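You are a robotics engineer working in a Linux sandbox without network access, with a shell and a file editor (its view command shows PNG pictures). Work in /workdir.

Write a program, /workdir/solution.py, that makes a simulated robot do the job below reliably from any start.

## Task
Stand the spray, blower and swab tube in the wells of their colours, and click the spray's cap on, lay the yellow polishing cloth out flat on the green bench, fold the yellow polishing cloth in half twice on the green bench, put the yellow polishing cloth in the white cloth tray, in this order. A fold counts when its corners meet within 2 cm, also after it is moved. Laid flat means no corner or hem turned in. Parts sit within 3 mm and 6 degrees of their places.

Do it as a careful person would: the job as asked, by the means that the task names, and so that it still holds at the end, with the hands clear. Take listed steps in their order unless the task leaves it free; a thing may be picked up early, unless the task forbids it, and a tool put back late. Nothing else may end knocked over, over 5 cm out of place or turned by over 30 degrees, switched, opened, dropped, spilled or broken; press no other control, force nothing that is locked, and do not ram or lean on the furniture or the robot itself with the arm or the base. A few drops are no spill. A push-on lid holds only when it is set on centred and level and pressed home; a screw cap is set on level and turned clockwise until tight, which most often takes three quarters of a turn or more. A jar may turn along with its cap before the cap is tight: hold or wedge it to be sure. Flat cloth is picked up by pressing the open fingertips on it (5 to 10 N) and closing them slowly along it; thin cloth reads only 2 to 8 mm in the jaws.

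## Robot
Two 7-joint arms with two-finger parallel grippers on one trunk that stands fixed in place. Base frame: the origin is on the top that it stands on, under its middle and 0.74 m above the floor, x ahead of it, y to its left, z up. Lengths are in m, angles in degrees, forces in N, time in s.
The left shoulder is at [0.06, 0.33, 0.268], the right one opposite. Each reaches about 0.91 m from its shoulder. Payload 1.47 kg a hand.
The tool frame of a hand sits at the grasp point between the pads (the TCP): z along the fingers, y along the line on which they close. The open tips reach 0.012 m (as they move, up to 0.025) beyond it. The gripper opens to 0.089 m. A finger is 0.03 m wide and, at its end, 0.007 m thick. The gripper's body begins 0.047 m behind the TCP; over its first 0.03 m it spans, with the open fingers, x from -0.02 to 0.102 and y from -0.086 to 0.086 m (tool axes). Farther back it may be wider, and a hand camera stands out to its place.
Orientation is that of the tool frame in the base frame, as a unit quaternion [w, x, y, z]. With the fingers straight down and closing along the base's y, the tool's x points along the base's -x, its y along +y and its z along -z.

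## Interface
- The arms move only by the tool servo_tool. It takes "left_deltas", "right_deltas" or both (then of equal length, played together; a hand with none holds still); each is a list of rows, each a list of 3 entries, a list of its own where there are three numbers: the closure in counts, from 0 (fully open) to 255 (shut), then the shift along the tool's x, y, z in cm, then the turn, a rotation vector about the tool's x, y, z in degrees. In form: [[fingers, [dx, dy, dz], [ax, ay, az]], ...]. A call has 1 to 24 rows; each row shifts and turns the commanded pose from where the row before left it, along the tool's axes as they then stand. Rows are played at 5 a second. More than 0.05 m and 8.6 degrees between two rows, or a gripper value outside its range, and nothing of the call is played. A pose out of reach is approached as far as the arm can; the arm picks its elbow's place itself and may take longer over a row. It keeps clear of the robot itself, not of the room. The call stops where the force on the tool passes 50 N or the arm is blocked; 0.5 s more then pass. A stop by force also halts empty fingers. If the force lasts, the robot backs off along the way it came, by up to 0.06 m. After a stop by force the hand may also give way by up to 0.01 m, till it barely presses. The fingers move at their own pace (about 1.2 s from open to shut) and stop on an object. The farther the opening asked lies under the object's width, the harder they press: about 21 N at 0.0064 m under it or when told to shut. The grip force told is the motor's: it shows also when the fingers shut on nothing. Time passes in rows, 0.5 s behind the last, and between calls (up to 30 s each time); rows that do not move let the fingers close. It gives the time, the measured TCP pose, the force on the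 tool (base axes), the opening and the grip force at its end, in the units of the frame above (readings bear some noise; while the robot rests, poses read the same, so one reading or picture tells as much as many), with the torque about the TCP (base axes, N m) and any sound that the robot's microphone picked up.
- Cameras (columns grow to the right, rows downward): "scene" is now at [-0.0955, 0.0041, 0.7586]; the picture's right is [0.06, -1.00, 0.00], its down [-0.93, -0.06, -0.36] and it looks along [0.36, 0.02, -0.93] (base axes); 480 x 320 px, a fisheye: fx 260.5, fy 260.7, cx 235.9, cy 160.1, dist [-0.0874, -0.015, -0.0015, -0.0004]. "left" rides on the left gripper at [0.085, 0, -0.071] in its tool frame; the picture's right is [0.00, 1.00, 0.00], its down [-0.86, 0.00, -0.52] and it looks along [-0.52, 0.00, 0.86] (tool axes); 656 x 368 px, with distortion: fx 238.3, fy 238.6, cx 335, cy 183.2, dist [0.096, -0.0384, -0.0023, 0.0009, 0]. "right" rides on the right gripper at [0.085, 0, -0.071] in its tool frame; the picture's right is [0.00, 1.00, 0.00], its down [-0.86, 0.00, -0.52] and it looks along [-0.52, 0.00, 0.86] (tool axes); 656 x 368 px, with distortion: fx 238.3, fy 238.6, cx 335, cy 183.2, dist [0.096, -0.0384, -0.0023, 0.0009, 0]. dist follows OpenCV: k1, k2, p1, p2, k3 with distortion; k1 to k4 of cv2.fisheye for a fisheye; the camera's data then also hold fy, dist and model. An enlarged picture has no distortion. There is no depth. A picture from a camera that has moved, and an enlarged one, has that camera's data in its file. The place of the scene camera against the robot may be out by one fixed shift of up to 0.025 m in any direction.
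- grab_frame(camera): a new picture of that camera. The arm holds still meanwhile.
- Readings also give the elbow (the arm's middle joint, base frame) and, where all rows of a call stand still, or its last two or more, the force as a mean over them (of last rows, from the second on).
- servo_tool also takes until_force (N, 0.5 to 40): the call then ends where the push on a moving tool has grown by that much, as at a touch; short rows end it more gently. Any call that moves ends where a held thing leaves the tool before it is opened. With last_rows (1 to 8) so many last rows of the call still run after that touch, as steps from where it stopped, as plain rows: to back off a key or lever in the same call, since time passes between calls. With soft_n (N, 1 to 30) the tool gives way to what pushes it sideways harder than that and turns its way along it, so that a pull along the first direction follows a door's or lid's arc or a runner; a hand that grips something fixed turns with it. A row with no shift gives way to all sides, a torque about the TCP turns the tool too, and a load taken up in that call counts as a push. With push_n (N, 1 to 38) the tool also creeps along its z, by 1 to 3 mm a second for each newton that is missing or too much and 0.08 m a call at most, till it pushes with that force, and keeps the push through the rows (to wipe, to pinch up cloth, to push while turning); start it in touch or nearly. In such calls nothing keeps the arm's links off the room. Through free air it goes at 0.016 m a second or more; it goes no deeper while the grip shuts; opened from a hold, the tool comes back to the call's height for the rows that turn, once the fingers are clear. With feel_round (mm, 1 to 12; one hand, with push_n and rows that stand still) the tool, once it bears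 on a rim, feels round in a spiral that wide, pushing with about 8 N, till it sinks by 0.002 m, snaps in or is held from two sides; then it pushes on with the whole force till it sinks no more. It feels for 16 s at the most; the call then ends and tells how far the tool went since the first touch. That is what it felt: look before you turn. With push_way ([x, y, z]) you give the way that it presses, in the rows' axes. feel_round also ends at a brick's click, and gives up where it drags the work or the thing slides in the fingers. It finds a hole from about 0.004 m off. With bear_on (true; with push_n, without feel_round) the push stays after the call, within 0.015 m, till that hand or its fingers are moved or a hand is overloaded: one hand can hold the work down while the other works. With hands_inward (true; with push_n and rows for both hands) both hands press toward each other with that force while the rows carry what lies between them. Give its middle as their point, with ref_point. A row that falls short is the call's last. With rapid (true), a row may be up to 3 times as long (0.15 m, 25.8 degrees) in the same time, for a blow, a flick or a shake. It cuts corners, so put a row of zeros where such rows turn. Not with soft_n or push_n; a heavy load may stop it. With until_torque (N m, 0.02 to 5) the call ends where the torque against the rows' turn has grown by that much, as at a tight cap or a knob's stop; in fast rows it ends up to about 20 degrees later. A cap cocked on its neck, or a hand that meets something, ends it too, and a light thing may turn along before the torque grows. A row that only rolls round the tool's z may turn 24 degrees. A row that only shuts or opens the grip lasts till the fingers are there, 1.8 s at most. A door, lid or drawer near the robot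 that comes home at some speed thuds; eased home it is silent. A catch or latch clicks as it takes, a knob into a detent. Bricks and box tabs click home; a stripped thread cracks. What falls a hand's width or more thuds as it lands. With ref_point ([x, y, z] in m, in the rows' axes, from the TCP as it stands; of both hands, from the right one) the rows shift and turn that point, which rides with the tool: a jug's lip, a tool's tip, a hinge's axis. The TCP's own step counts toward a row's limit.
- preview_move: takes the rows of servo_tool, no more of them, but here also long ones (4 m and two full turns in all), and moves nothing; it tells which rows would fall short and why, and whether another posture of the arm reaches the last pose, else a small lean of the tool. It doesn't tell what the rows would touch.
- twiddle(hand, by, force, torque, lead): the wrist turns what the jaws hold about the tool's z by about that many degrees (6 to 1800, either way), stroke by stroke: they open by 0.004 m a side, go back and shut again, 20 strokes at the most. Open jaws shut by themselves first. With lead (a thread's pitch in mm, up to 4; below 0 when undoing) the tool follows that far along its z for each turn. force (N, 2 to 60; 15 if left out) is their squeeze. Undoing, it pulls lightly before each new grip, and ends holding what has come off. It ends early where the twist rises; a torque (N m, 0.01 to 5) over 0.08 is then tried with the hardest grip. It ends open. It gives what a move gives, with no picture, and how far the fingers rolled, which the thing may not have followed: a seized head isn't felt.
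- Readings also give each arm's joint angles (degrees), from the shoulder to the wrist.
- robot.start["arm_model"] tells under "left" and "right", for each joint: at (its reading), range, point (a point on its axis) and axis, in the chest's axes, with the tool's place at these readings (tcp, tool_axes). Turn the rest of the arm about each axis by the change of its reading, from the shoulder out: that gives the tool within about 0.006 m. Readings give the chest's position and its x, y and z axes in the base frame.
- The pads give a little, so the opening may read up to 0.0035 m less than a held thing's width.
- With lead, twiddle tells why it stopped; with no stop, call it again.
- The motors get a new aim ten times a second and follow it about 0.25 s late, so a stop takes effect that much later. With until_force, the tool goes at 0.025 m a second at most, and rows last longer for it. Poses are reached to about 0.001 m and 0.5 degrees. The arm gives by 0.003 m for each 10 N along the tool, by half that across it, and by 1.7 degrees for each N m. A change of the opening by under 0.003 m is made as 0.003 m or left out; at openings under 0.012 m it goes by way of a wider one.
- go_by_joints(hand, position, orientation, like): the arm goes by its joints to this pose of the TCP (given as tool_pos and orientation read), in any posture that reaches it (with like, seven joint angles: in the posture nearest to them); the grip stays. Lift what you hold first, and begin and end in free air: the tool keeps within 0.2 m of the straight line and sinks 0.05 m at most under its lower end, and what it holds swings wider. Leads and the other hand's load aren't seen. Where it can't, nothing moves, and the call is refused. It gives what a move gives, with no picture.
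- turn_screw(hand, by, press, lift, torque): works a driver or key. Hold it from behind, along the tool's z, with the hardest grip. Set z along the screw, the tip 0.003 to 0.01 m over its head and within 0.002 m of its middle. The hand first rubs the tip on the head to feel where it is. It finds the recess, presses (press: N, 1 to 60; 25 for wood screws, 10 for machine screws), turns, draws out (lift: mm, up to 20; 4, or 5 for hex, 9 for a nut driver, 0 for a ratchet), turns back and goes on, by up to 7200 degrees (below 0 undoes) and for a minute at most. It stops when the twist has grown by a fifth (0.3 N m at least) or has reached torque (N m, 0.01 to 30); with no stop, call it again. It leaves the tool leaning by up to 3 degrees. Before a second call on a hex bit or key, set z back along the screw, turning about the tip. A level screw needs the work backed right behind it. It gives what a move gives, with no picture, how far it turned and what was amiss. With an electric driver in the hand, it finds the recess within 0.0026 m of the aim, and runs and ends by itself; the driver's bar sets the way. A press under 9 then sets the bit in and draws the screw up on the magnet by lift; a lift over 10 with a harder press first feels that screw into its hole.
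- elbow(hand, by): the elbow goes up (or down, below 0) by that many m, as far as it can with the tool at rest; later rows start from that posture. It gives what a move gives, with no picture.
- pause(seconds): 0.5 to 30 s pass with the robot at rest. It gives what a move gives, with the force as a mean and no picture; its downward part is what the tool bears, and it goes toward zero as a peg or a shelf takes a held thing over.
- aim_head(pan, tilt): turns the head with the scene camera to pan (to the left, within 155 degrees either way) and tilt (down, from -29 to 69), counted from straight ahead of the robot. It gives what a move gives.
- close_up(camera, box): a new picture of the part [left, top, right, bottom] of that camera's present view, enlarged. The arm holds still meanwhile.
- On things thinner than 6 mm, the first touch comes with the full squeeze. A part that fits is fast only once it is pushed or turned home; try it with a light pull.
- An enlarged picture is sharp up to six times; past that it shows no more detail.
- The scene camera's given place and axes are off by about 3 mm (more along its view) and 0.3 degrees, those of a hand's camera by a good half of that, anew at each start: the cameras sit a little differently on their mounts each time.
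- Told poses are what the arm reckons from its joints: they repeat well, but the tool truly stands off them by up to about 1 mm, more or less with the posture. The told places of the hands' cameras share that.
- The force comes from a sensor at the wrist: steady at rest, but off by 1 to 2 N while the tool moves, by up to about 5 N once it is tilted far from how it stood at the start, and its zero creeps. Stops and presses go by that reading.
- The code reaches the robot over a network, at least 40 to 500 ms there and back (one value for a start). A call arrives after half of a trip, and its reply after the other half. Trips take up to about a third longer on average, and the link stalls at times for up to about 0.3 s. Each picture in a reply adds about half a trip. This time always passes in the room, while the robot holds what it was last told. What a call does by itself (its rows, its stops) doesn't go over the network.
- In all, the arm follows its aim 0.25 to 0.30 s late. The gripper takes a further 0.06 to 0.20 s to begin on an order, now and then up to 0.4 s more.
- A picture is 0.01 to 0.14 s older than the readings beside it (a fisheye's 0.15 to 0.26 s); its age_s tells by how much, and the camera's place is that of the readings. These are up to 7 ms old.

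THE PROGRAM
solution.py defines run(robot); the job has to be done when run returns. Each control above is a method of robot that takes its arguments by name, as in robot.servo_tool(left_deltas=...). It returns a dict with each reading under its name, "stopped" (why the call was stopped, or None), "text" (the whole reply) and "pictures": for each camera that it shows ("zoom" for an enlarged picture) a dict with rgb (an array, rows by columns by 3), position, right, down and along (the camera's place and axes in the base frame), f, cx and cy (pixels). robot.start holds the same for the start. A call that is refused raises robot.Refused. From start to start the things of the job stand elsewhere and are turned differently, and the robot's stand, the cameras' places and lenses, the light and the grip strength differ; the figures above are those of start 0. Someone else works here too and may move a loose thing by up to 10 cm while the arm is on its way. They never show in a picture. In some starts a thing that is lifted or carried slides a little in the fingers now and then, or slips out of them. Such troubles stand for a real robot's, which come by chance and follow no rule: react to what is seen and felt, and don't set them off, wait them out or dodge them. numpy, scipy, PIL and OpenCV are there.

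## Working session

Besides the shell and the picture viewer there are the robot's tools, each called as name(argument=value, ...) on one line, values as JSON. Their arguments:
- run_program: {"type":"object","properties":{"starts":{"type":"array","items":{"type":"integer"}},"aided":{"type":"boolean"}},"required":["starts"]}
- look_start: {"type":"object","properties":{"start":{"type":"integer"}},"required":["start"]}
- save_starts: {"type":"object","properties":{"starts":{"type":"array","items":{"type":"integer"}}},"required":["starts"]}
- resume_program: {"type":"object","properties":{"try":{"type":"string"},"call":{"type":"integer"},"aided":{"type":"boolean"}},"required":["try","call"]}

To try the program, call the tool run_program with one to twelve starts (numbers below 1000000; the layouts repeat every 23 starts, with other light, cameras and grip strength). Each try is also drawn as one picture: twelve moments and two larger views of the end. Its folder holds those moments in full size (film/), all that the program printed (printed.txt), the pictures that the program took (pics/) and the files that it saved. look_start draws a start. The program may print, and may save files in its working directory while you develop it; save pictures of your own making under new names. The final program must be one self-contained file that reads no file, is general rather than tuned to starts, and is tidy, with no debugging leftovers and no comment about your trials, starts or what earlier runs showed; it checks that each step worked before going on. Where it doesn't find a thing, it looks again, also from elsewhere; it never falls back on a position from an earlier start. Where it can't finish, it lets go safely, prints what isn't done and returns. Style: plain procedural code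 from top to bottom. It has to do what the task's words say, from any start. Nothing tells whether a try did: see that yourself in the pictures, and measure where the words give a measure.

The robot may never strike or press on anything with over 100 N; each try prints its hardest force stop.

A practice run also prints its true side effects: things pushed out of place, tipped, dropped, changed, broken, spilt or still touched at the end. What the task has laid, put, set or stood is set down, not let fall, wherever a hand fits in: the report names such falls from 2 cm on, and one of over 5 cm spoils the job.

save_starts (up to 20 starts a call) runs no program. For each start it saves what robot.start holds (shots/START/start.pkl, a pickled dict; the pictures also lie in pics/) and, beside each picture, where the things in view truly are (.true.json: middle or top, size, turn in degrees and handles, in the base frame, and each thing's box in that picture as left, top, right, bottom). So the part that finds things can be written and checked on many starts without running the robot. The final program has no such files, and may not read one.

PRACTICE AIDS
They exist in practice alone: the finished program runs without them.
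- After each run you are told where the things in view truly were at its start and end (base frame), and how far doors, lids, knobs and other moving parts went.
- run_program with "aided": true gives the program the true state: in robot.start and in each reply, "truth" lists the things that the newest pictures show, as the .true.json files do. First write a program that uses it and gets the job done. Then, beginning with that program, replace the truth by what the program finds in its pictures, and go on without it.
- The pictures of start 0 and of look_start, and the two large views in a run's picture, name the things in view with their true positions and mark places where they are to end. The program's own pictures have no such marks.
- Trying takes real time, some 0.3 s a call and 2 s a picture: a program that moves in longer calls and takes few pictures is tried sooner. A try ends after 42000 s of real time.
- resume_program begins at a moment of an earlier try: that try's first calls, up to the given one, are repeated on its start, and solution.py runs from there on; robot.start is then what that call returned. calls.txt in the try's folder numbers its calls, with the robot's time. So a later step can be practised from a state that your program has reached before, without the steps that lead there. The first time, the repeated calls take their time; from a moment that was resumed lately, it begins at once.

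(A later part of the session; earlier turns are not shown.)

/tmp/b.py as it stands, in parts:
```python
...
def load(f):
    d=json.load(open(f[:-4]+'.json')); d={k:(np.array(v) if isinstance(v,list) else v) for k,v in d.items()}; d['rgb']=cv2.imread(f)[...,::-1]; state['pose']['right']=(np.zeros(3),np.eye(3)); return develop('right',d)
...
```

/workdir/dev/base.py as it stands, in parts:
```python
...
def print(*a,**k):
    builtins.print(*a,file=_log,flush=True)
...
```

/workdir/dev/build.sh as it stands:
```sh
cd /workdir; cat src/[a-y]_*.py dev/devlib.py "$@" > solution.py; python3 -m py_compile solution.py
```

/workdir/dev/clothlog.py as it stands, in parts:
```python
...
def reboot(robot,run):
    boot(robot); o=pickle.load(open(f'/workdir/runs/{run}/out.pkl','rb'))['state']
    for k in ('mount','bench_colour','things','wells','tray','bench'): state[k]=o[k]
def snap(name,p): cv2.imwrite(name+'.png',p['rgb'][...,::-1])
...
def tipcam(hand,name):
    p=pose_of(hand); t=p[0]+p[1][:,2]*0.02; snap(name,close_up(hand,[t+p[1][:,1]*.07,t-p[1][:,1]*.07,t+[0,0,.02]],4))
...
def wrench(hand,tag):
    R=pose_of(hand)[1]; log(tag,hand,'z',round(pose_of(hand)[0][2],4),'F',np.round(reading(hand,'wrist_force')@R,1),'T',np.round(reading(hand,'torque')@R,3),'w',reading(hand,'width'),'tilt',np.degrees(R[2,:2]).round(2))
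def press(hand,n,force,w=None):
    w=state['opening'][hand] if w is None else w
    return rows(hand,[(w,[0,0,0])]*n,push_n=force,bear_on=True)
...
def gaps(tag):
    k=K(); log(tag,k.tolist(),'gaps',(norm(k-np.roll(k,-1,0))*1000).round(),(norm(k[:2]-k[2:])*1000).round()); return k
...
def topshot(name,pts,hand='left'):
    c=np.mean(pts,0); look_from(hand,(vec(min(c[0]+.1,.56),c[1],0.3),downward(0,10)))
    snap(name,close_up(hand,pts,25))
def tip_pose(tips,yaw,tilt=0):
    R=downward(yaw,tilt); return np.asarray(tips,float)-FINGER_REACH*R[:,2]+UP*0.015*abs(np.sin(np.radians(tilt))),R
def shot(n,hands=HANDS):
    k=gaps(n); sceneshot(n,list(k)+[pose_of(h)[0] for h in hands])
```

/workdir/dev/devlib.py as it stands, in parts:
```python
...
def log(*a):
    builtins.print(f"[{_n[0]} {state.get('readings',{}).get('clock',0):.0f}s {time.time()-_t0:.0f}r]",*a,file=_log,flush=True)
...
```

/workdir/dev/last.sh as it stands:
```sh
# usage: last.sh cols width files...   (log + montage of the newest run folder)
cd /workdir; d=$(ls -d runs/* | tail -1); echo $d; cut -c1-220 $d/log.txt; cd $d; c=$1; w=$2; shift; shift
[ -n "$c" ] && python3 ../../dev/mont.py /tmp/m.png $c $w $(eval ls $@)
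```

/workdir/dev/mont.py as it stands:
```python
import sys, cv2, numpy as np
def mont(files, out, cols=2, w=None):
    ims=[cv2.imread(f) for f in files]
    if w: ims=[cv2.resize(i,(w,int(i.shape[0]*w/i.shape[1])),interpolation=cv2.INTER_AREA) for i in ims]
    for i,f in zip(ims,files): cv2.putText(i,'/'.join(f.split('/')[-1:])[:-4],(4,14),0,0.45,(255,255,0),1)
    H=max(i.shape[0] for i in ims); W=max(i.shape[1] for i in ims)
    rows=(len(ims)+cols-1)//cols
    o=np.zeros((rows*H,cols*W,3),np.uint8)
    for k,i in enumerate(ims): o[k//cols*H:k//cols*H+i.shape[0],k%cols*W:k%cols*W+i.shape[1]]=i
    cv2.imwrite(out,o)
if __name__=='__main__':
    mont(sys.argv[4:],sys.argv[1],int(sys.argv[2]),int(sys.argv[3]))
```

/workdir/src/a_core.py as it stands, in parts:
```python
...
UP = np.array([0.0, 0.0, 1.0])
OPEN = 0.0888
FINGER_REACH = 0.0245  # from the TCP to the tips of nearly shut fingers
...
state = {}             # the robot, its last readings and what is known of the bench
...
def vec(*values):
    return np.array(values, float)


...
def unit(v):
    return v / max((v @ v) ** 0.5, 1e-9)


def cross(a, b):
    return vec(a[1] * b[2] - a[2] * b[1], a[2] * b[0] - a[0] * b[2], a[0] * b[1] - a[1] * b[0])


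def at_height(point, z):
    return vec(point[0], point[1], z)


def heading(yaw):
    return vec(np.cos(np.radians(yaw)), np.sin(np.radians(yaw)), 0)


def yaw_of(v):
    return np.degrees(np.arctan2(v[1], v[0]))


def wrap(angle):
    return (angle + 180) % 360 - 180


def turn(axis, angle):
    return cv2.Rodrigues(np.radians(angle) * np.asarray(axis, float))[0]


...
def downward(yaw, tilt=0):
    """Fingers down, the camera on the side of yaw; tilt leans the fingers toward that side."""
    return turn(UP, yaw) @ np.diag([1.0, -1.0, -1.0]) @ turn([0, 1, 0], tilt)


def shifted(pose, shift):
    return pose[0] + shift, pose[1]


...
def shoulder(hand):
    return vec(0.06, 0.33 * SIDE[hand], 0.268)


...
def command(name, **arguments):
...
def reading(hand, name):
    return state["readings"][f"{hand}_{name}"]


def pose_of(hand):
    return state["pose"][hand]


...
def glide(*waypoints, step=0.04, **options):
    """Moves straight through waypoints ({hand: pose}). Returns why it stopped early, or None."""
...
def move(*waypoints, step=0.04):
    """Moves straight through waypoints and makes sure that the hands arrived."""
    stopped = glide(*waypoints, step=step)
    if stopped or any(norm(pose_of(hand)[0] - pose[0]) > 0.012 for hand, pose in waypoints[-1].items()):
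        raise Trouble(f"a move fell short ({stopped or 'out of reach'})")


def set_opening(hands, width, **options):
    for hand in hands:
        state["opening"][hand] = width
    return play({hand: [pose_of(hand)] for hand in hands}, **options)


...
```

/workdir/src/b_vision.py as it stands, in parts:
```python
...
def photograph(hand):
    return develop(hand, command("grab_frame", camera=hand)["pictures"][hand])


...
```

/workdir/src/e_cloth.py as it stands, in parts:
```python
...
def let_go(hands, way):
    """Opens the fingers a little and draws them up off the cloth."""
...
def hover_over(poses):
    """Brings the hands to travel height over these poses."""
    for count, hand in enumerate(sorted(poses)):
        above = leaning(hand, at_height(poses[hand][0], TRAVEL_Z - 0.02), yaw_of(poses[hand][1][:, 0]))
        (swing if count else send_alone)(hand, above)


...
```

```bash
cd /workdir
python3 - <<'E'
import pickle
o=pickle.load(open('/workdir/runs/028_start6/out.pkl','rb'))
for s in o['shots'][-3:]: print(s['call'],s['truth'])
print(o['state']['tray'])
E
cat > dev/e18.py <<'E'
def scoop(hand,edge,out,roll0,gap,fixed,force=7,W=0.04,inside=0.024,n=8,tag=''):
    """edge: point on hem; out: outward unit; inner finger's pad 'inside' from hem"""
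    yaw=min((yaw_of(out)+90,yaw_of(out)-90),key=lambda y:abs(wrap(y-yaw_of(edge-shoulder(hand)))))
    ax=cross(UP,out)   # positive turn lowers the outer finger
    def P(w,z):
        rho=roll0 if gap is None else np.degrees(np.arcsin(gap/(max(w,0.008)+0.007)))
        R=turn(ax,rho)@downward(yaw)
        c=edge+(-inside+(w/2 if fixed else W/2))*out
        return at_height(c,z)-FINGER_REACH*R[:,2],R
    state['opening'][hand]=W
    move({hand:shifted(P(W,0),0.04*UP)}); glide({hand:P(W,0.012)},{hand:P(W,0.003)},step=0.006)
    press(hand,4,force); wrench(hand,tag+' pressed')
    ws=np.linspace(W,0,n+1); path=[P(w,0) for w in ws]
    r=[[int(round(255*(1-w/OPEN))),(100*a[1].T@(b[0]-a[0])).tolist(),Rotation.from_matrix(a[1].T@b[1]).as_rotvec(degrees=True).tolist()] for w,a,b in zip(ws[1:],path,path[1:])]
    command('servo_tool',**{hand+'_deltas':r[:n//2]},push_n=force,bear_on=True); wrench(hand,tag+' half'); tipcam(hand,tag+'a')
    command('servo_tool',**{hand+'_deltas':r[n//2:]+[[255,[0,0,0],[0,0,0]]]},push_n=force); state['opening'][hand]=0
    wrench(hand,tag+' shut'); p=pose_of(hand)
    glide({hand:shifted(p,0.015*UP)},step=0.008); log(tag,'W',reading(hand,'width')); tipcam(hand,tag+'b')
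    glide({hand:shifted(p,0.003*UP+(0.008 if fixed else 0)*out)},step=0.008); set_opening([hand],0.02); glide({hand:shifted(pose_of(hand),0.04*UP)},step=0.02)
def run(robot):
    reboot(robot,'028_start6')
    k=gaps('start'); hand='left'
    a,b=(k[0]+k[1])/2,(k[2]+k[3])/2
    if a[1]<b[1]: a,b=b,a
    a,b=at_height(a,0),at_height(b,0); out=-cross(UP,unit(a-b)); out*=-np.sign(out[0]); log(a,b,out)
    hover_over({hand:(a+0.07*-out,downward(0))})
    scoop(hand,a-0.072*out,unit(a-b),0,0.0017,True,tag='1'); gaps('1')
    hover_over({hand:(a,downward(-90))})
    for i,(s,roll,gap,fixed) in enumerate(((.28,3,None,False),(.48,3,None,True),(.68,0,.0025,True),(.88,0,.0012,True))):
        scoop(hand,a+s*(b-a),out,roll,gap,fixed,tag=str(i+2)); gaps('')
E
sh dev/build.sh dev/clothlog.py dev/e18.py
```

```text
76 {'name': 'yellow polishing cloth', 'centre': [0.46, 0.146, 0.003], 'corners': [[0.535, -0.041, 0.013], [0.534, 0.332, 0.01], [0.392, 0.336, 0.009], [0.396, -0.044, 0.001]], 'top_z': 0.014, 'own_corners': [[0.396, -0.044, 0.001], [0.39, -0.038, 0.003], [0.392, 0.336, 0.009], [0.395, 0.329, 0.008]], 'lies_open': 0.51}
93 {'name': 'yellow polishing cloth', 'centre': [0.405, 0.05, 0.006], 'corners': [[0.498, -0.014, 0.001], [0.5, 0.121, 0.001], [0.291, 0.103, 0.001], [0.328, -0.036, 0.018]], 'top_z': 0.032, 'own_corners': [[0.5, 0.121, 0.001], [0.472, 0.128, 0.002], [0.471, 0.135, 0.003], [0.5, 0.119, 0.015]], 'lies_open': 0.28}
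109 {'name': 'yellow polishing cloth', 'centre': [0.448, -0.156, 0.019], 'corners': [[0.512, -0.014, 0.017], [0.459, -0.003, 0.008], [0.396, -0.244, 0.026], [0.491, -0.304, 0.005]], 'top_z': 0.046, 'own_corners': [[0.521, -0.025, 0.001], [0.498, 0.001, 0.001], [0.511, -0.154, 0.005], [0.53, -0.181, 0.015]], 'lies_open': 0.27}
[  0.43130598  -0.2197512  180.15295009]
```

resume_program(try="028_start6", call=76, aided=true)

```text
start 6: the program ran to its end; ended at 295 s after 64 calls; force stops 0; side effects: none; picture: runs/040_start6/film.png
truly, at the start (base frame, m): dust blower middle [0.415, -0.375, 0.063], turned 36.0 degrees; swab tube middle [0.543, -0.376, 0.045], turned 139.0 degrees; spray cap middle [0.154, -0.214, 0.015], turned -44.0 degrees; yellow polishing cloth middle [0.298, 0.138, 0.019], its own corners [[0.346, 0.118, 0.001], [0.392, 0.181, 0.006], [0.191, 0.151, 0.003], [0.254, 0.013, 0.001]], 25% lying open; green bench top [0.21, 0.0, 0.0], turned 90.0 degrees; white cloth tray top [0.43, -0.22, 0.004], turned 90.0 degrees; white cloth tray middle [0.43, -0.22, 0.013], turned 90.0 degrees
truly, at the end (base frame, m): cleaner spray middle [0.263, -0.387, 0.055], turned 149.0 degrees; dust blower middle [0.415, -0.375, 0.063], turned 36.0 degrees; swab tube middle [0.543, -0.376, 0.045], turned 139.0 degrees; spray cap middle [0.154, -0.214, 0.015], turned -44.0 degrees; yellow polishing cloth middle [0.458, 0.144, 0.004], its own corners [[0.399, -0.032, 0.011], [0.386, -0.028, 0.018], [0.386, 0.327, 0.002], [0.385, 0.319, 0.003]], 49% lying open; green bench top [0.21, 0.0, 0.0], turned 90.0 degrees; white cloth tray top [0.43, -0.22, 0.004], turned 90.0 degrees; white cloth tray middle [0.43, -0.22, 0.013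], turned 90.0 degrees
```

```bash
cd /workdir; sh dev/last.sh 4 400 '[1-5][ab].png'
```

```text
runs/040_start6
[1 200s 1r] start [[0.396, -0.044, 0.001], [0.39, -0.038, 0.003], [0.392, 0.336, 0.009], [0.395, 0.329, 0.008]] gaps [  9. 374.   8. 373.] [380. 367.]
[1 200s 1r] [0.3935 0.3325 0.    ] [ 0.393 -0.041  0.   ] [-1.      0.0013  0.    ]
[5 210s 12r] 1 pressed left z 0.0249 F [-2.   0.9 -6.8] T [-0.11   0.02   0.011] w 0.0403 tilt [0.11 2.18]
[6 212s 19r] 1 half left z 0.0263 F [-0.8 -0.7 -8. ] T [-0.1    0.041  0.002] w 0.02 tilt [0.58 3.78]
[8 214s 27r] 1 shut left z 0.0269 F [-0.4 -1.  -5.9] T [ 0.01   0.021 -0.008] w 0.002 tilt [0.34 6.52]
[9 215s 30r] 1 W 0.002
[14 220s 42r] 1 [[0.394, -0.041, 0.001], [0.389, -0.035, 0.003], [0.411, 0.338, 0.004], [0.408, 0.33, 0.006]] gaps [  8. 374.   9. 371.] [379. 366.]
[19 231s 52r] 2 pressed left z 0.025 F [-0.9  3.4 -8.6] T [-0.15  -0.07  -0.017] w 0.0409 tilt [ 0.15 -2.92]
[20 233s 60r] 2 half left z 0.0263 F [-0.5 -0.8 -7.8] T [ 0.08  -0.011 -0.019] w 0.0197 tilt [ 0.   -3.56]
[22 237s 76r] 2 shut left z 0.0312 F [-1.8 -1.6 -7.2] T [ 0.07   0.078 -0.024] w 0.0023 tilt [ 0.56 -3.64]
[23 239s 80r] 2 W 0.002
[28 244s 94r]  [[0.394, -0.04, 0.001], [0.387, -0.031, 0.003], [0.392, 0.332, 0.005], [0.391, 0.324, 0.005]] gaps [ 12. 363.   8. 364.] [372. 355.]
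[31 250s 102r] 3 pressed left z 0.025 F [-2.1  2.5 -7.1] T [-0.19   0.062  0.027] w 0.0409 tilt [-0.08 -2.84]
[32 252s 111r] 3 half left z 0.0258 F [-0.6  1.4 -7.3] T [ 0.07  -0.012 -0.019] w 0.0188 tilt [-0.01 -3.56]
[34 255s 126r] 3 shut left z 0.0263 F [-0.2  1.  -7.2] T [ 0.08  -0.05  -0.006] w 0.0035 tilt [ 0.33 -3.56]
[35 256s 131r] 3 W 0.0035
[40 261s 148r]  [[0.39, -0.035, 0.001], [0.382, -0.023, 0.003], [0.386, 0.327, 0.002], [0.385, 0.319, 0.003]] gaps [ 15. 350.   8. 354.] [362. 342.]
[43 267s 157r] 4 pressed left z 0.0252 F [-2.7  3.  -8.4] T [-0.14   0.012  0.03 ] w 0.0403 tilt [-0.09 -2.83]
[44 269s 166r] 4 half left z 0.0262 F [-0.6  2.2 -7.6] T [-0.    -0.011 -0.009] w 0.0183 tilt [ 0.07 -5.1 ]
[46 272s 176r] 4 shut left z 0.0257 F [-0.8  1.  -7.4] T [ 0.04   0.061 -0.   ] w 0.0049 tilt [ 0.05 -9.77]
[47 273s 182r] 4 W 0.0029
[52 278s 200r]  [[0.39, -0.031, 0.001], [0.381, -0.024, 0.002], [0.386, 0.327, 0.002], [0.385, 0.319, 0.003]] gaps [ 11. 351.   8. 350.] [358. 343.]
[55 284s 206r] 5 pressed left z 0.0247 F [-2.  -0.  -7.1] T [ 0.17   0.049 -0.031] w 0.04 tilt [ 0.25 -1.86]
[56 286s 212r] 5 half left z 0.0263 F [-0.8  1.6 -8.1] T [ 0.15   0.009 -0.019] w 0.0197 tilt [ 0.4  -2.67]
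[58 288s 223r] 5 shut left z 0.0263 F [ 0.1  1.8 -7.8] T [ 0.04   0.05  -0.004] w 0.0041 tilt [ 0.23 -4.62]
[59 290s 228r] 5 W 0.0035
[64 294s 245r]  [[0.399, -0.032, 0.011], [0.386, -0.028, 0.018], [0.386, 0.327, 0.002], [0.385, 0.319, 0.003]] gaps [ 15. 355.   8. 351.] [359. 347.]
```

View /tmp/m.png

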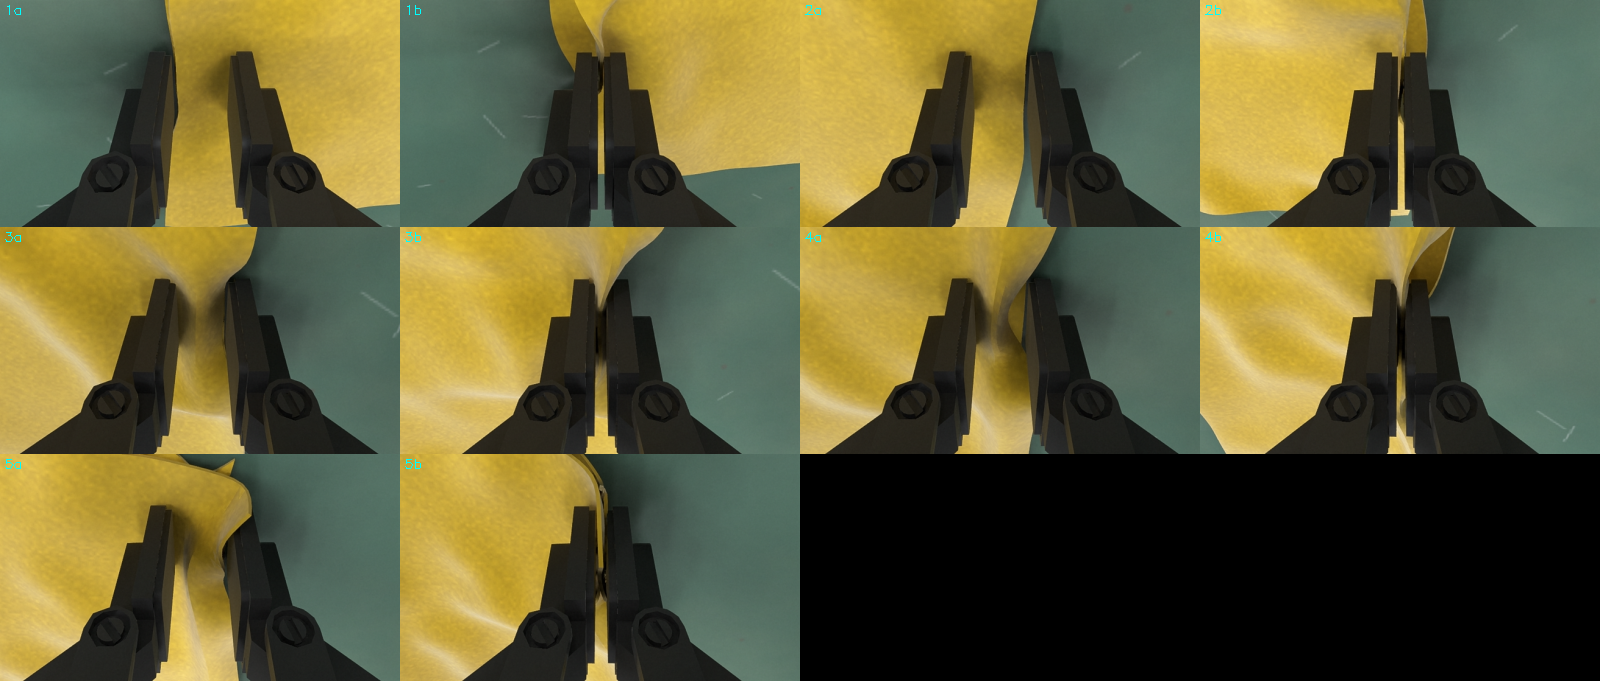

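```bash
cd /workdir
ls shots | head -30; python3 - <<'E'
import json,glob
for s in sorted(glob.glob('/workdir/shots/*'),key=lambda s:int(s.split('/')[-1]))[:23]:
    seen={}
    for f in glob.glob(s+'/pics/*.true.json')+glob.glob(s+'/*.true.json'):
        d=json.load(open(f))
        for t in (d if isinstance(d,list) else d.get('things',d.get('truth',[]))):
            if 'bench' in t['name'] or t['name'] not in ('cleaner spray','dust blower','swab tube','spray cap','yellow polishing cloth','white cloth tray') and 'well' not in t['name'] and 'rack' not in t['name']: seen[t['name']]={k:v for k,v in t.items() if k in('top','centre','size')}
    print(s.split('/')[-1],seen)
E
python3 dev/mont.py /tmp/m.png 3 530 $(for s in 0 1 2 3 5 6; do ls shots/$s/pics/*scene.png; done)
```

```text
0
1
10
11
12
13
14
15
16
17
18
19
2
20
21
22
3
4
5
6
7
8
9
0 {'green bench': {'top': [0.21, 0.05, 0.0], 'size': [0.86, 0.78]}}
1 {'green bench': {'top': [0.21, 0.05, 0.0], 'size': [0.86, 0.78]}}
2 {'green bench': {'top': [0.21, 0.0, 0.0], 'size': [0.86, 0.78]}}
3 {'green bench': {'top': [0.21, 0.0, 0.0], 'size': [0.86, 0.78]}}
4 {'green bench': {'top': [0.21, 0.0, 0.0], 'size': [0.86, 0.78]}}
5 {'green bench': {'top': [0.21, 0.05, 0.0], 'size': [0.86, 0.78]}}
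6 {'green bench': {'top': [0.21, 0.0, 0.0], 'size': [0.86, 0.78]}}
7 {'green bench': {'top': [0.16, -0.05, 0.0], 'size': [0.86, 0.78]}}
8 {'green bench': {'top': [0.21, 0.05, 0.0], 'size': [0.86, 0.78]}}
9 {'green bench': {'top': [0.16, 0.0, 0.0], 'size': [0.86, 0.78]}, 'door lever': {'centre': [-0.272, -0.611, 0.281]}, 'door': {'centre': [-0.272, -0.9, 0.259]}}
10 {'green bench': {'top': [0.21, 0.0, 0.0], 'size': [0.86, 0.78]}}
11 {'green bench': {'top': [0.21, 0.0, 0.0], 'size': [0.86, 0.78]}}
12 {'green bench': {'top': [0.21, 0.05, 0.0], 'size': [0.86, 0.78]}}
13 {'green bench': {'top': [0.21, 0.0, 0.0], 'size': [0.86, 0.78]}}
14 {'green bench': {'top': [0.21, 0.0, 0.0], 'size': [0.86, 0.78]}}
15 {'green bench': {'top': [0.21, 0.0, 0.0], 'size': [0.86, 0.78]}}
16 {'green bench': {'top': [0.21, 0.0, 0.0], 'size': [0.86, 0.78]}}
17 {'green bench': {'top': [0.21, 0.0, 0.0], 'size': [0.86, 0.78]}}
18 {'green bench': {'top': [0.21, -0.05, 0.0], 'size': [0.86, 0.78]}, 'door lever': {'centre': [-0.222, -0.661, 0.281]}, 'door': {'centre': [-0.222, -0.95, 0.259]}}
19 {'green bench': {'top': [0.21, 0.05, 0.0], 'size': [0.86, 0.78]}}
20 {'green bench': {'top': [0.21, 0.0, 0.0], 'size': [0.86, 0.78]}}
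21 {'green bench': {'top': [0.21, 0.0, 0.0], 'size': [0.86, 0.78]}}
22 {'green bench': {'top': [0.21, 0.0, 0.0], 'size': [0.86, 0.78]}}
```

View /tmp/m.png

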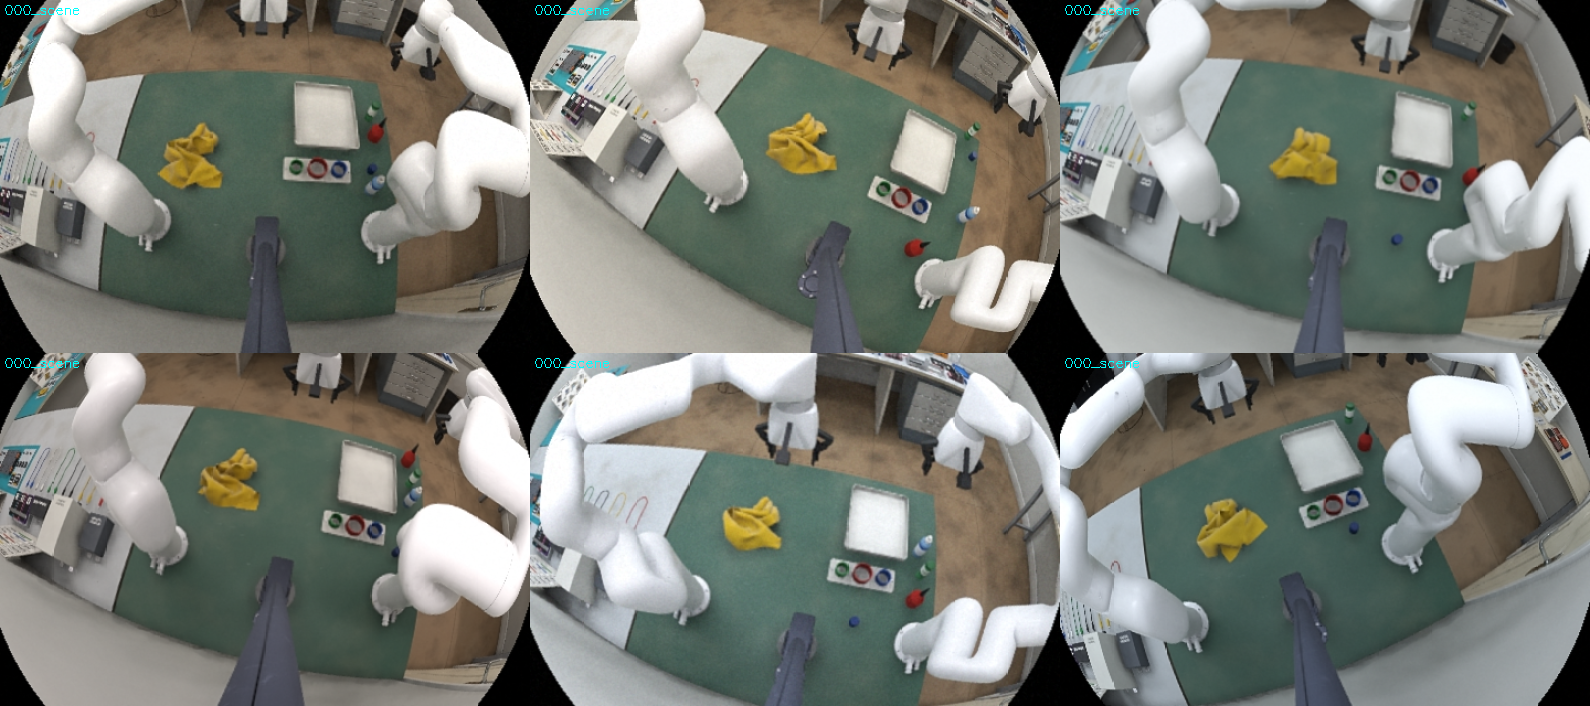

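```bash
cd /workdir
cat >> dev/clothlog.py <<'E'
def rel(path,ws): return [[int(round(255*(1-w/OPEN))),(100*a[1].T@(b[0]-a[0])).tolist(),Rotation.from_matrix(a[1].T@b[1]).as_rotvec(degrees=True).tolist()] for w,a,b in zip(ws[1:],path,path[1:])]
def send(hand,path,ws,**o):
    state['opening'][hand]=ws[-1]; return command('servo_tool',**{hand+'_deltas':rel(path,ws)},**o)
E
cat > dev/e18.py <<'E'
def run(robot):
    reboot(robot,'028_start6')
    k=gaps('start'); hand='left'; out=vec(0,1,0); ax=cross(UP,out)
    edge=vec(0.455,0.333,0); W=0.044; inside=0.051
    def P(w,z,rho,s=0):
        R=turn(ax,rho)@downward(0); return at_height(edge+(-inside+w/2+s)*out,z)-FINGER_REACH*R[:,2],R
    state['opening'][hand]=W
    hover_over({hand:P(W,0,0)}); move({hand:P(W,0.03,0.7)}); tipcam(hand,'a')
    glide({hand:P(W,0.012,.7)},{hand:P(W,0.0045,.7)},step=0.006)
    press(hand,4,6); wrench(hand,'pressed')
    ws=np.linspace(W,0.022,6); send(hand,[P(w,0,0) for w in ws],ws,push_n=6); wrench(hand,'pushed'); tipcam(hand,'b')
    glide({hand:P(0.022,0.007,1.2)},step=0.006); ws=np.linspace(0.022,W,4); send(hand,[P(w,0.007,1.2) for w in ws],ws); tipcam(hand,'c')
    glide({hand:P(W,0.004,1.6)},step=0.006); press(hand,4,6); wrench(hand,'pressed')
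    ws=np.linspace(W,0.02,6); send(hand,[P(w,0,1.6+2*(W-w)/W) for w in ws],ws,push_n=6,bear_on=True); wrench(hand,'half'); tipcam(hand,'d')
    ws=np.r_[np.linspace(0.02,0,5)]; send(hand,[P(w,0,3) for w in ws]+[P(0,0,3)],np.r_[ws,0],push_n=6); wrench(hand,'shut'); tipcam(hand,'e')
    gaps('pinched'); y0=edge[1]-inside; y1=-0.041+0.035
    def Q(y,z,rho):
        R=turn(ax,rho)@downward(0); return {hand:(vec(edge[0],y,z)-FINGER_REACH*R[:,2],R)}
    move(Q(y0-.005,.02,0),Q(y0-.04,.06,0),Q(y0-.1,.085,-10),step=0.02); shot('f',[hand])
    move(Q(y0-.2,.075,-25),step=0.02); shot('g',[hand])
    move(Q(y1+.02,.035,-35),Q(y1,.012,-35),step=0.015); shot('h',[hand])
    set_opening([hand],0.025); move(Q(y1-.03,.02,-35),Q(y1-.04,.06,-35),step=0.01); move(Q(y1,.2,0)); gaps('end')
    topshot('i',[vec(.46+a,.05+b,0) for a in (-.1,.1) for b in (-.12,.12)])
E
sh dev/build.sh dev/clothlog.py dev/e18.py
```

```text
(no output)
```

resume_program(try="028_start6", call=76, aided=true)

```text
start 6: the program ran to its end; ended at 251 s after 38 calls; force stops 0; side effects: none; picture: runs/041_start6/film.png
truly, at the start (base frame, m): dust blower middle [0.415, -0.375, 0.063], turned 36.0 degrees; swab tube middle [0.543, -0.376, 0.045], turned 139.0 degrees; spray cap middle [0.154, -0.214, 0.015], turned -44.0 degrees; yellow polishing cloth middle [0.298, 0.138, 0.019], its own corners [[0.346, 0.118, 0.001], [0.392, 0.181, 0.006], [0.191, 0.151, 0.003], [0.254, 0.013, 0.001]], 25% lying open; green bench top [0.21, 0.0, 0.0], turned 90.0 degrees; white cloth tray top [0.43, -0.22, 0.004], turned 90.0 degrees; white cloth tray middle [0.43, -0.22, 0.013], turned 90.0 degrees
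truly, at the end (base frame, m): cleaner spray middle [0.263, -0.387, 0.055], turned 149.0 degrees; dust blower middle [0.415, -0.375, 0.063], turned 36.0 degrees; swab tube middle [0.543, -0.376, 0.045], turned 139.0 degrees; spray cap middle [0.154, -0.214, 0.015], turned -44.0 degrees; yellow polishing cloth middle [0.459, 0.032, 0.005], its own corners [[0.394, -0.056, 0.001], [0.389, -0.051, 0.002], [0.387, -0.068, 0.002], [0.445, 0.019, 0.017]], 26% lying open; green bench top [0.21, 0.0, 0.0], turned 90.0 degrees; white cloth tray top [0.43, -0.22, 0.004], turned 90.0 degrees; white cloth tray middle [0.43, -0.22, 0.013], turned 90.0 degrees
```

```bash
cd /workdir; sh dev/last.sh 3 520 '[a-i].png'
```

```text
runs/041_start6
[1 200s 1r] start [[0.396, -0.044, 0.001], [0.39, -0.038, 0.003], [0.392, 0.336, 0.009], [0.395, 0.329, 0.008]] gaps [  9. 374.   8. 373.] [380. 367.]
[6 210s 14r] pressed left z 0.0254 F [-1.7 -0.3 -6. ] T [ 0.11   0.05  -0.039] w 0.0447 tilt [0.34 0.57]
[7 212s 23r] pushed left z 0.0271 F [ 0.8  0.1 -4.3] T [0.   0.02 0.  ] w 0.0223 tilt [0.69 1.03]
[13 219s 42r] pressed left z 0.0242 F [-3.4  0.1 -8.8] T [-0.01  -0.129 -0.034] w 0.0444 tilt [0.35 1.95]
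[14 221s 52r] half left z 0.026 F [-0.  -0.9 -5.6] T [-0.09  0.03  0.  ] w 0.0188 tilt [0.69 2.98]
[16 224s 64r] shut left z 0.0265 F [ 0.8 -1.7 -4.9] T [-0.09  -0.03   0.007] w 0.0113 tilt [0.8  2.86]
[18 224s 71r] pinched [[0.396, -0.044, 0.001], [0.39, -0.038, 0.003], [0.408, 0.32, 0.003], [0.423, 0.309, 0.008]] gaps [  9. 358.  19. 354.] [364. 349.]
[20 228s 89r] f [[0.396, -0.044, 0.001], [0.39, -0.038, 0.003], [0.402, 0.214, 0.081], [0.424, 0.213, 0.071]] gaps [  9. 264.  24. 268.] [270. 262.]
[24 232s 104r] g [[0.396, -0.044, 0.001], [0.39, -0.038, 0.003], [0.402, 0.112, 0.081], [0.432, 0.114, 0.056]] gaps [  9. 169.  39. 171.] [175. 166.]
[28 236s 125r] h [[0.396, -0.045, 0.001], [0.39, -0.039, 0.003], [0.4, 0.019, 0.027], [0.434, 0.027, 0.023]] gaps [ 9. 64. 35. 84.] [69. 82.]
[34 245s 149r] end [[0.394, -0.056, 0.001], [0.389, -0.051, 0.002], [0.387, -0.068, 0.002], [0.445, 0.019, 0.017]] gaps [  7.  17. 106.  92.] [14. 91.]
```

View /tmp/m.png

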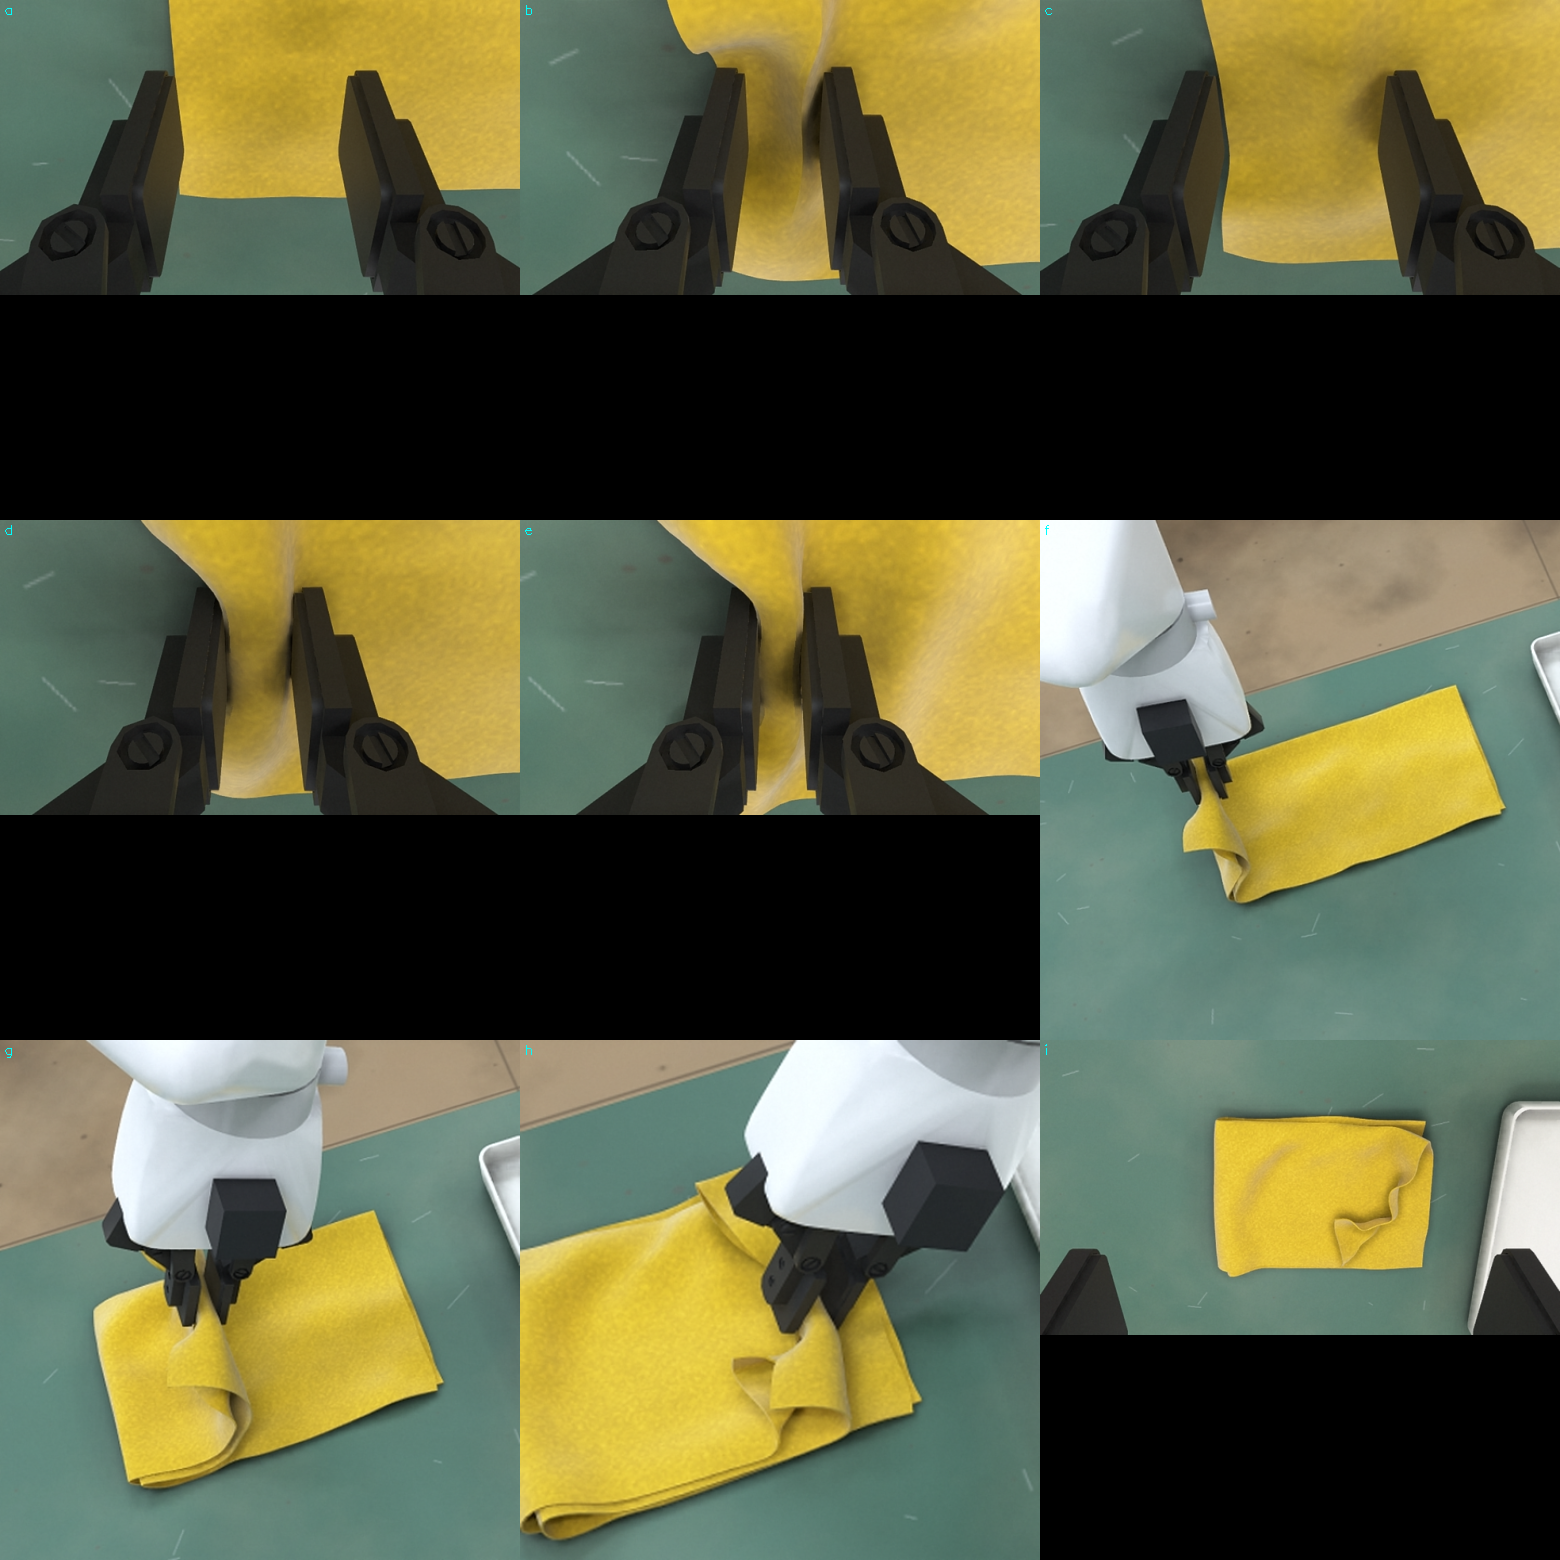

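```bash
cd /workdir
cat > dev/e18.py <<'E'
def scoop(hand,edge,out,yaw,span=0.038,W=0.046,force=6,gap=0.0021):
    ax=cross(UP,out)
    def P(w,z):
        R=turn(ax,np.degrees(np.arcsin(gap/(max(w,0.02)+0.007))))@downward(yaw); return at_height(edge+(-span+w/2)*out,z)-FINGER_REACH*R[:,2],R
    state['opening'][hand]=W
    move({hand:P(W,0.03)}); glide({hand:P(W,0.012)},{hand:P(W,0.003)},step=0.006)
    press(hand,4,force); wrench(hand,'pressed')
    ws=np.r_[np.linspace(W,0.012,8),0]; send(hand,[P(w,0) for w in ws],ws,push_n=force); wrench(hand,'shut')
    if reading(hand,'width')>0.007: set_opening([hand],0); wrench(hand,'shut')
def run(robot):
    reboot(robot,'028_start6')
    k=gaps('start'); hand='left'; out=vec(0,1,0); F=0.6; Y=0.2
    edge=vec(0.455,0.333,0)
    hover_over({hand:(edge,downward(0))}); scoop(hand,edge,out,0); tipcam(hand,'a'); gaps('pinched')
    P=lambda x,z,y=Y,yaw=-90:{hand:tip_pose([x,y,z],yaw)}
    move(P(.455,.03,.3,0),P(.455,.15,.28,0),step=0.025); shot('b',[hand])
    move(P(.455,.37,.2,0),P(F+.05,.37),step=0.03); shot('c',[hand])
    move(P(F+.05,.25),P(F-.0,.2),P(F-.1,.15),step=0.025); shot('d',[hand])
    move(P(F-.24,.12),step=0.025); k=gaps('laid'); shot('e',[hand]); snap('f',photograph(hand))
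    xe=k[:2,0].mean(); ye=k[:2,1].mean()
    move(P(xe-.15,.11),P(xe-.08,.06),step=0.02); shot('g',[hand])
    move(P(xe-.04,.03),P(xe-.025,.012),step=0.012); shot('h',[hand])
    let_go([hand],heading(0)); gaps('end')
    topshot('i',[vec(xe-.09+a,Y+b,0) for a in (-.12,.12) for b in (-.1,.1)])
E
sh dev/build.sh dev/clothlog.py dev/e18.py
```

```text
(no output)
```

resume_program(try="028_start6", call=76, aided=true)

```text
start 6: the program ran to its end; ended at 256 s after 42 calls; force stops 0; side effects: none; picture: runs/042_start6/film.png
truly, at the start (base frame, m): dust blower middle [0.415, -0.375, 0.063], turned 36.0 degrees; swab tube middle [0.543, -0.376, 0.045], turned 139.0 degrees; spray cap middle [0.154, -0.214, 0.015], turned -44.0 degrees; yellow polishing cloth middle [0.298, 0.138, 0.019], its own corners [[0.346, 0.118, 0.001], [0.392, 0.181, 0.006], [0.191, 0.151, 0.003], [0.254, 0.013, 0.001]], 25% lying open; green bench top [0.21, 0.0, 0.0], turned 90.0 degrees; white cloth tray top [0.43, -0.22, 0.004], turned 90.0 degrees; white cloth tray middle [0.43, -0.22, 0.013], turned 90.0 degrees
truly, at the end (base frame, m): cleaner spray middle [0.263, -0.387, 0.055], turned 149.0 degrees; dust blower middle [0.415, -0.375, 0.063], turned 36.0 degrees; swab tube middle [0.543, -0.376, 0.045], turned 139.0 degrees; spray cap middle [0.154, -0.214, 0.015], turned -44.0 degrees; yellow polishing cloth middle [0.565, 0.199, -0.001], its own corners [[0.628, 0.268, -0.074], [0.623, 0.271, -0.06], [0.629, 0.255, -0.005], [0.597, 0.231, 0.005]], 20% lying open; green bench top [0.21, 0.0, 0.0], turned 90.0 degrees; white cloth tray top [0.43, -0.22, 0.004], turned 90.0 degrees; white cloth tray middle [0.43, -0.22, 0.013],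 turned 90.0 degrees
```

```bash
cd /workdir; cat dev/mont.py; sh dev/last.sh 3 420 '[a-i].png'
```

```text
import sys, cv2, numpy as np
def mont(files, out, cols=2, w=None):
    ims=[cv2.imread(f) for f in files]
    if w: ims=[cv2.resize(i,(w,int(i.shape[0]*w/i.shape[1])),interpolation=cv2.INTER_AREA) for i in ims]
    for i,f in zip(ims,files): cv2.putText(i,'/'.join(f.split('/')[-1:])[:-4],(4,14),0,0.45,(255,255,0),1)
    H=max(i.shape[0] for i in ims); W=max(i.shape[1] for i in ims)
    rows=(len(ims)+cols-1)//cols
    o=np.zeros((rows*H,cols*W,3),np.uint8)
    for k,i in enumerate(ims): o[k//cols*H:k//cols*H+i.shape[0],k%cols*W:k%cols*W+i.shape[1]]=i
    cv2.imwrite(out,o)
if __name__=='__main__':
    mont(sys.argv[4:],sys.argv[1],int(sys.argv[2]),int(sys.argv[3]))
runs/042_start6
[1 200s 1r] start [[0.396, -0.044, 0.001], [0.39, -0.038, 0.003], [0.392, 0.336, 0.009], [0.395, 0.329, 0.008]] gaps [  9. 374.   8. 373.] [380. 367.]
[5 210s 19r] pressed left z 0.0239 F [-2.4  0.4 -7.1] T [ 0.    -0.008 -0.05 ] w 0.0467 tilt [-0.    2.29]
[6 213s 39r] shut left z 0.0261 F [-0.7 -1.2 -5.8] T [-0.01   0.051 -0.006] w 0.0041 tilt [0.34 4.7 ]
[8 213s 50r] pinched [[0.395, -0.04, 0.001], [0.39, -0.034, 0.003], [0.419, 0.326, 0.024], [0.429, 0.317, 0.004]] gaps [  8. 362.  24. 359.] [368. 353.]
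[10 216s 65r] b [[0.397, 0.007, 0.001], [0.391, 0.013, 0.003], [0.4, 0.299, 0.163], [0.424, 0.301, 0.143]] gaps [  9. 328.  31. 328.] [334. 322.]
[14 223s 104r] c [[0.636, 0.255, 0.011], [0.644, 0.243, 0.025], [0.667, 0.256, 0.382], [0.672, 0.225, 0.354]] gaps [ 20. 358.  42. 346.] [372. 331.]
[18 228s 133r] d [[0.63, 0.249, -0.167], [0.628, 0.245, -0.153], [0.528, 0.248, 0.165], [0.523, 0.224, 0.135]] gaps [ 15. 333.  39. 321.] [347. 307.]
[22 232s 157r] laid [[0.629, 0.266, -0.052], [0.624, 0.267, -0.043], [0.389, 0.248, 0.134], [0.384, 0.223, 0.104]] gaps [ 10. 295.  39. 294.] [304. 285.]
[23 232s 161r] e [[0.628, 0.266, -0.053], [0.623, 0.267, -0.044], [0.389, 0.248, 0.134], [0.384, 0.223, 0.104]] gaps [ 10. 295.  39. 293.] [304. 285.]
[28 238s 192r] g [[0.626, 0.266, -0.053], [0.622, 0.267, -0.044], [0.576, 0.247, 0.062], [0.564, 0.223, 0.036]] gaps [ 10. 117.  37. 117.] [127. 108.]
[32 242s 216r] h [[0.629, 0.266, -0.072], [0.624, 0.269, -0.06], [0.631, 0.251, 0.02], [0.597, 0.229, 0.002]] gaps [13. 82. 44. 89.] [93. 79.]
[38 249s 241r] end [[0.628, 0.268, -0.074], [0.623, 0.271, -0.06], [0.629, 0.255, -0.005], [0.597, 0.231, 0.005]] gaps [15. 58. 41. 93.] [70. 81.]
```

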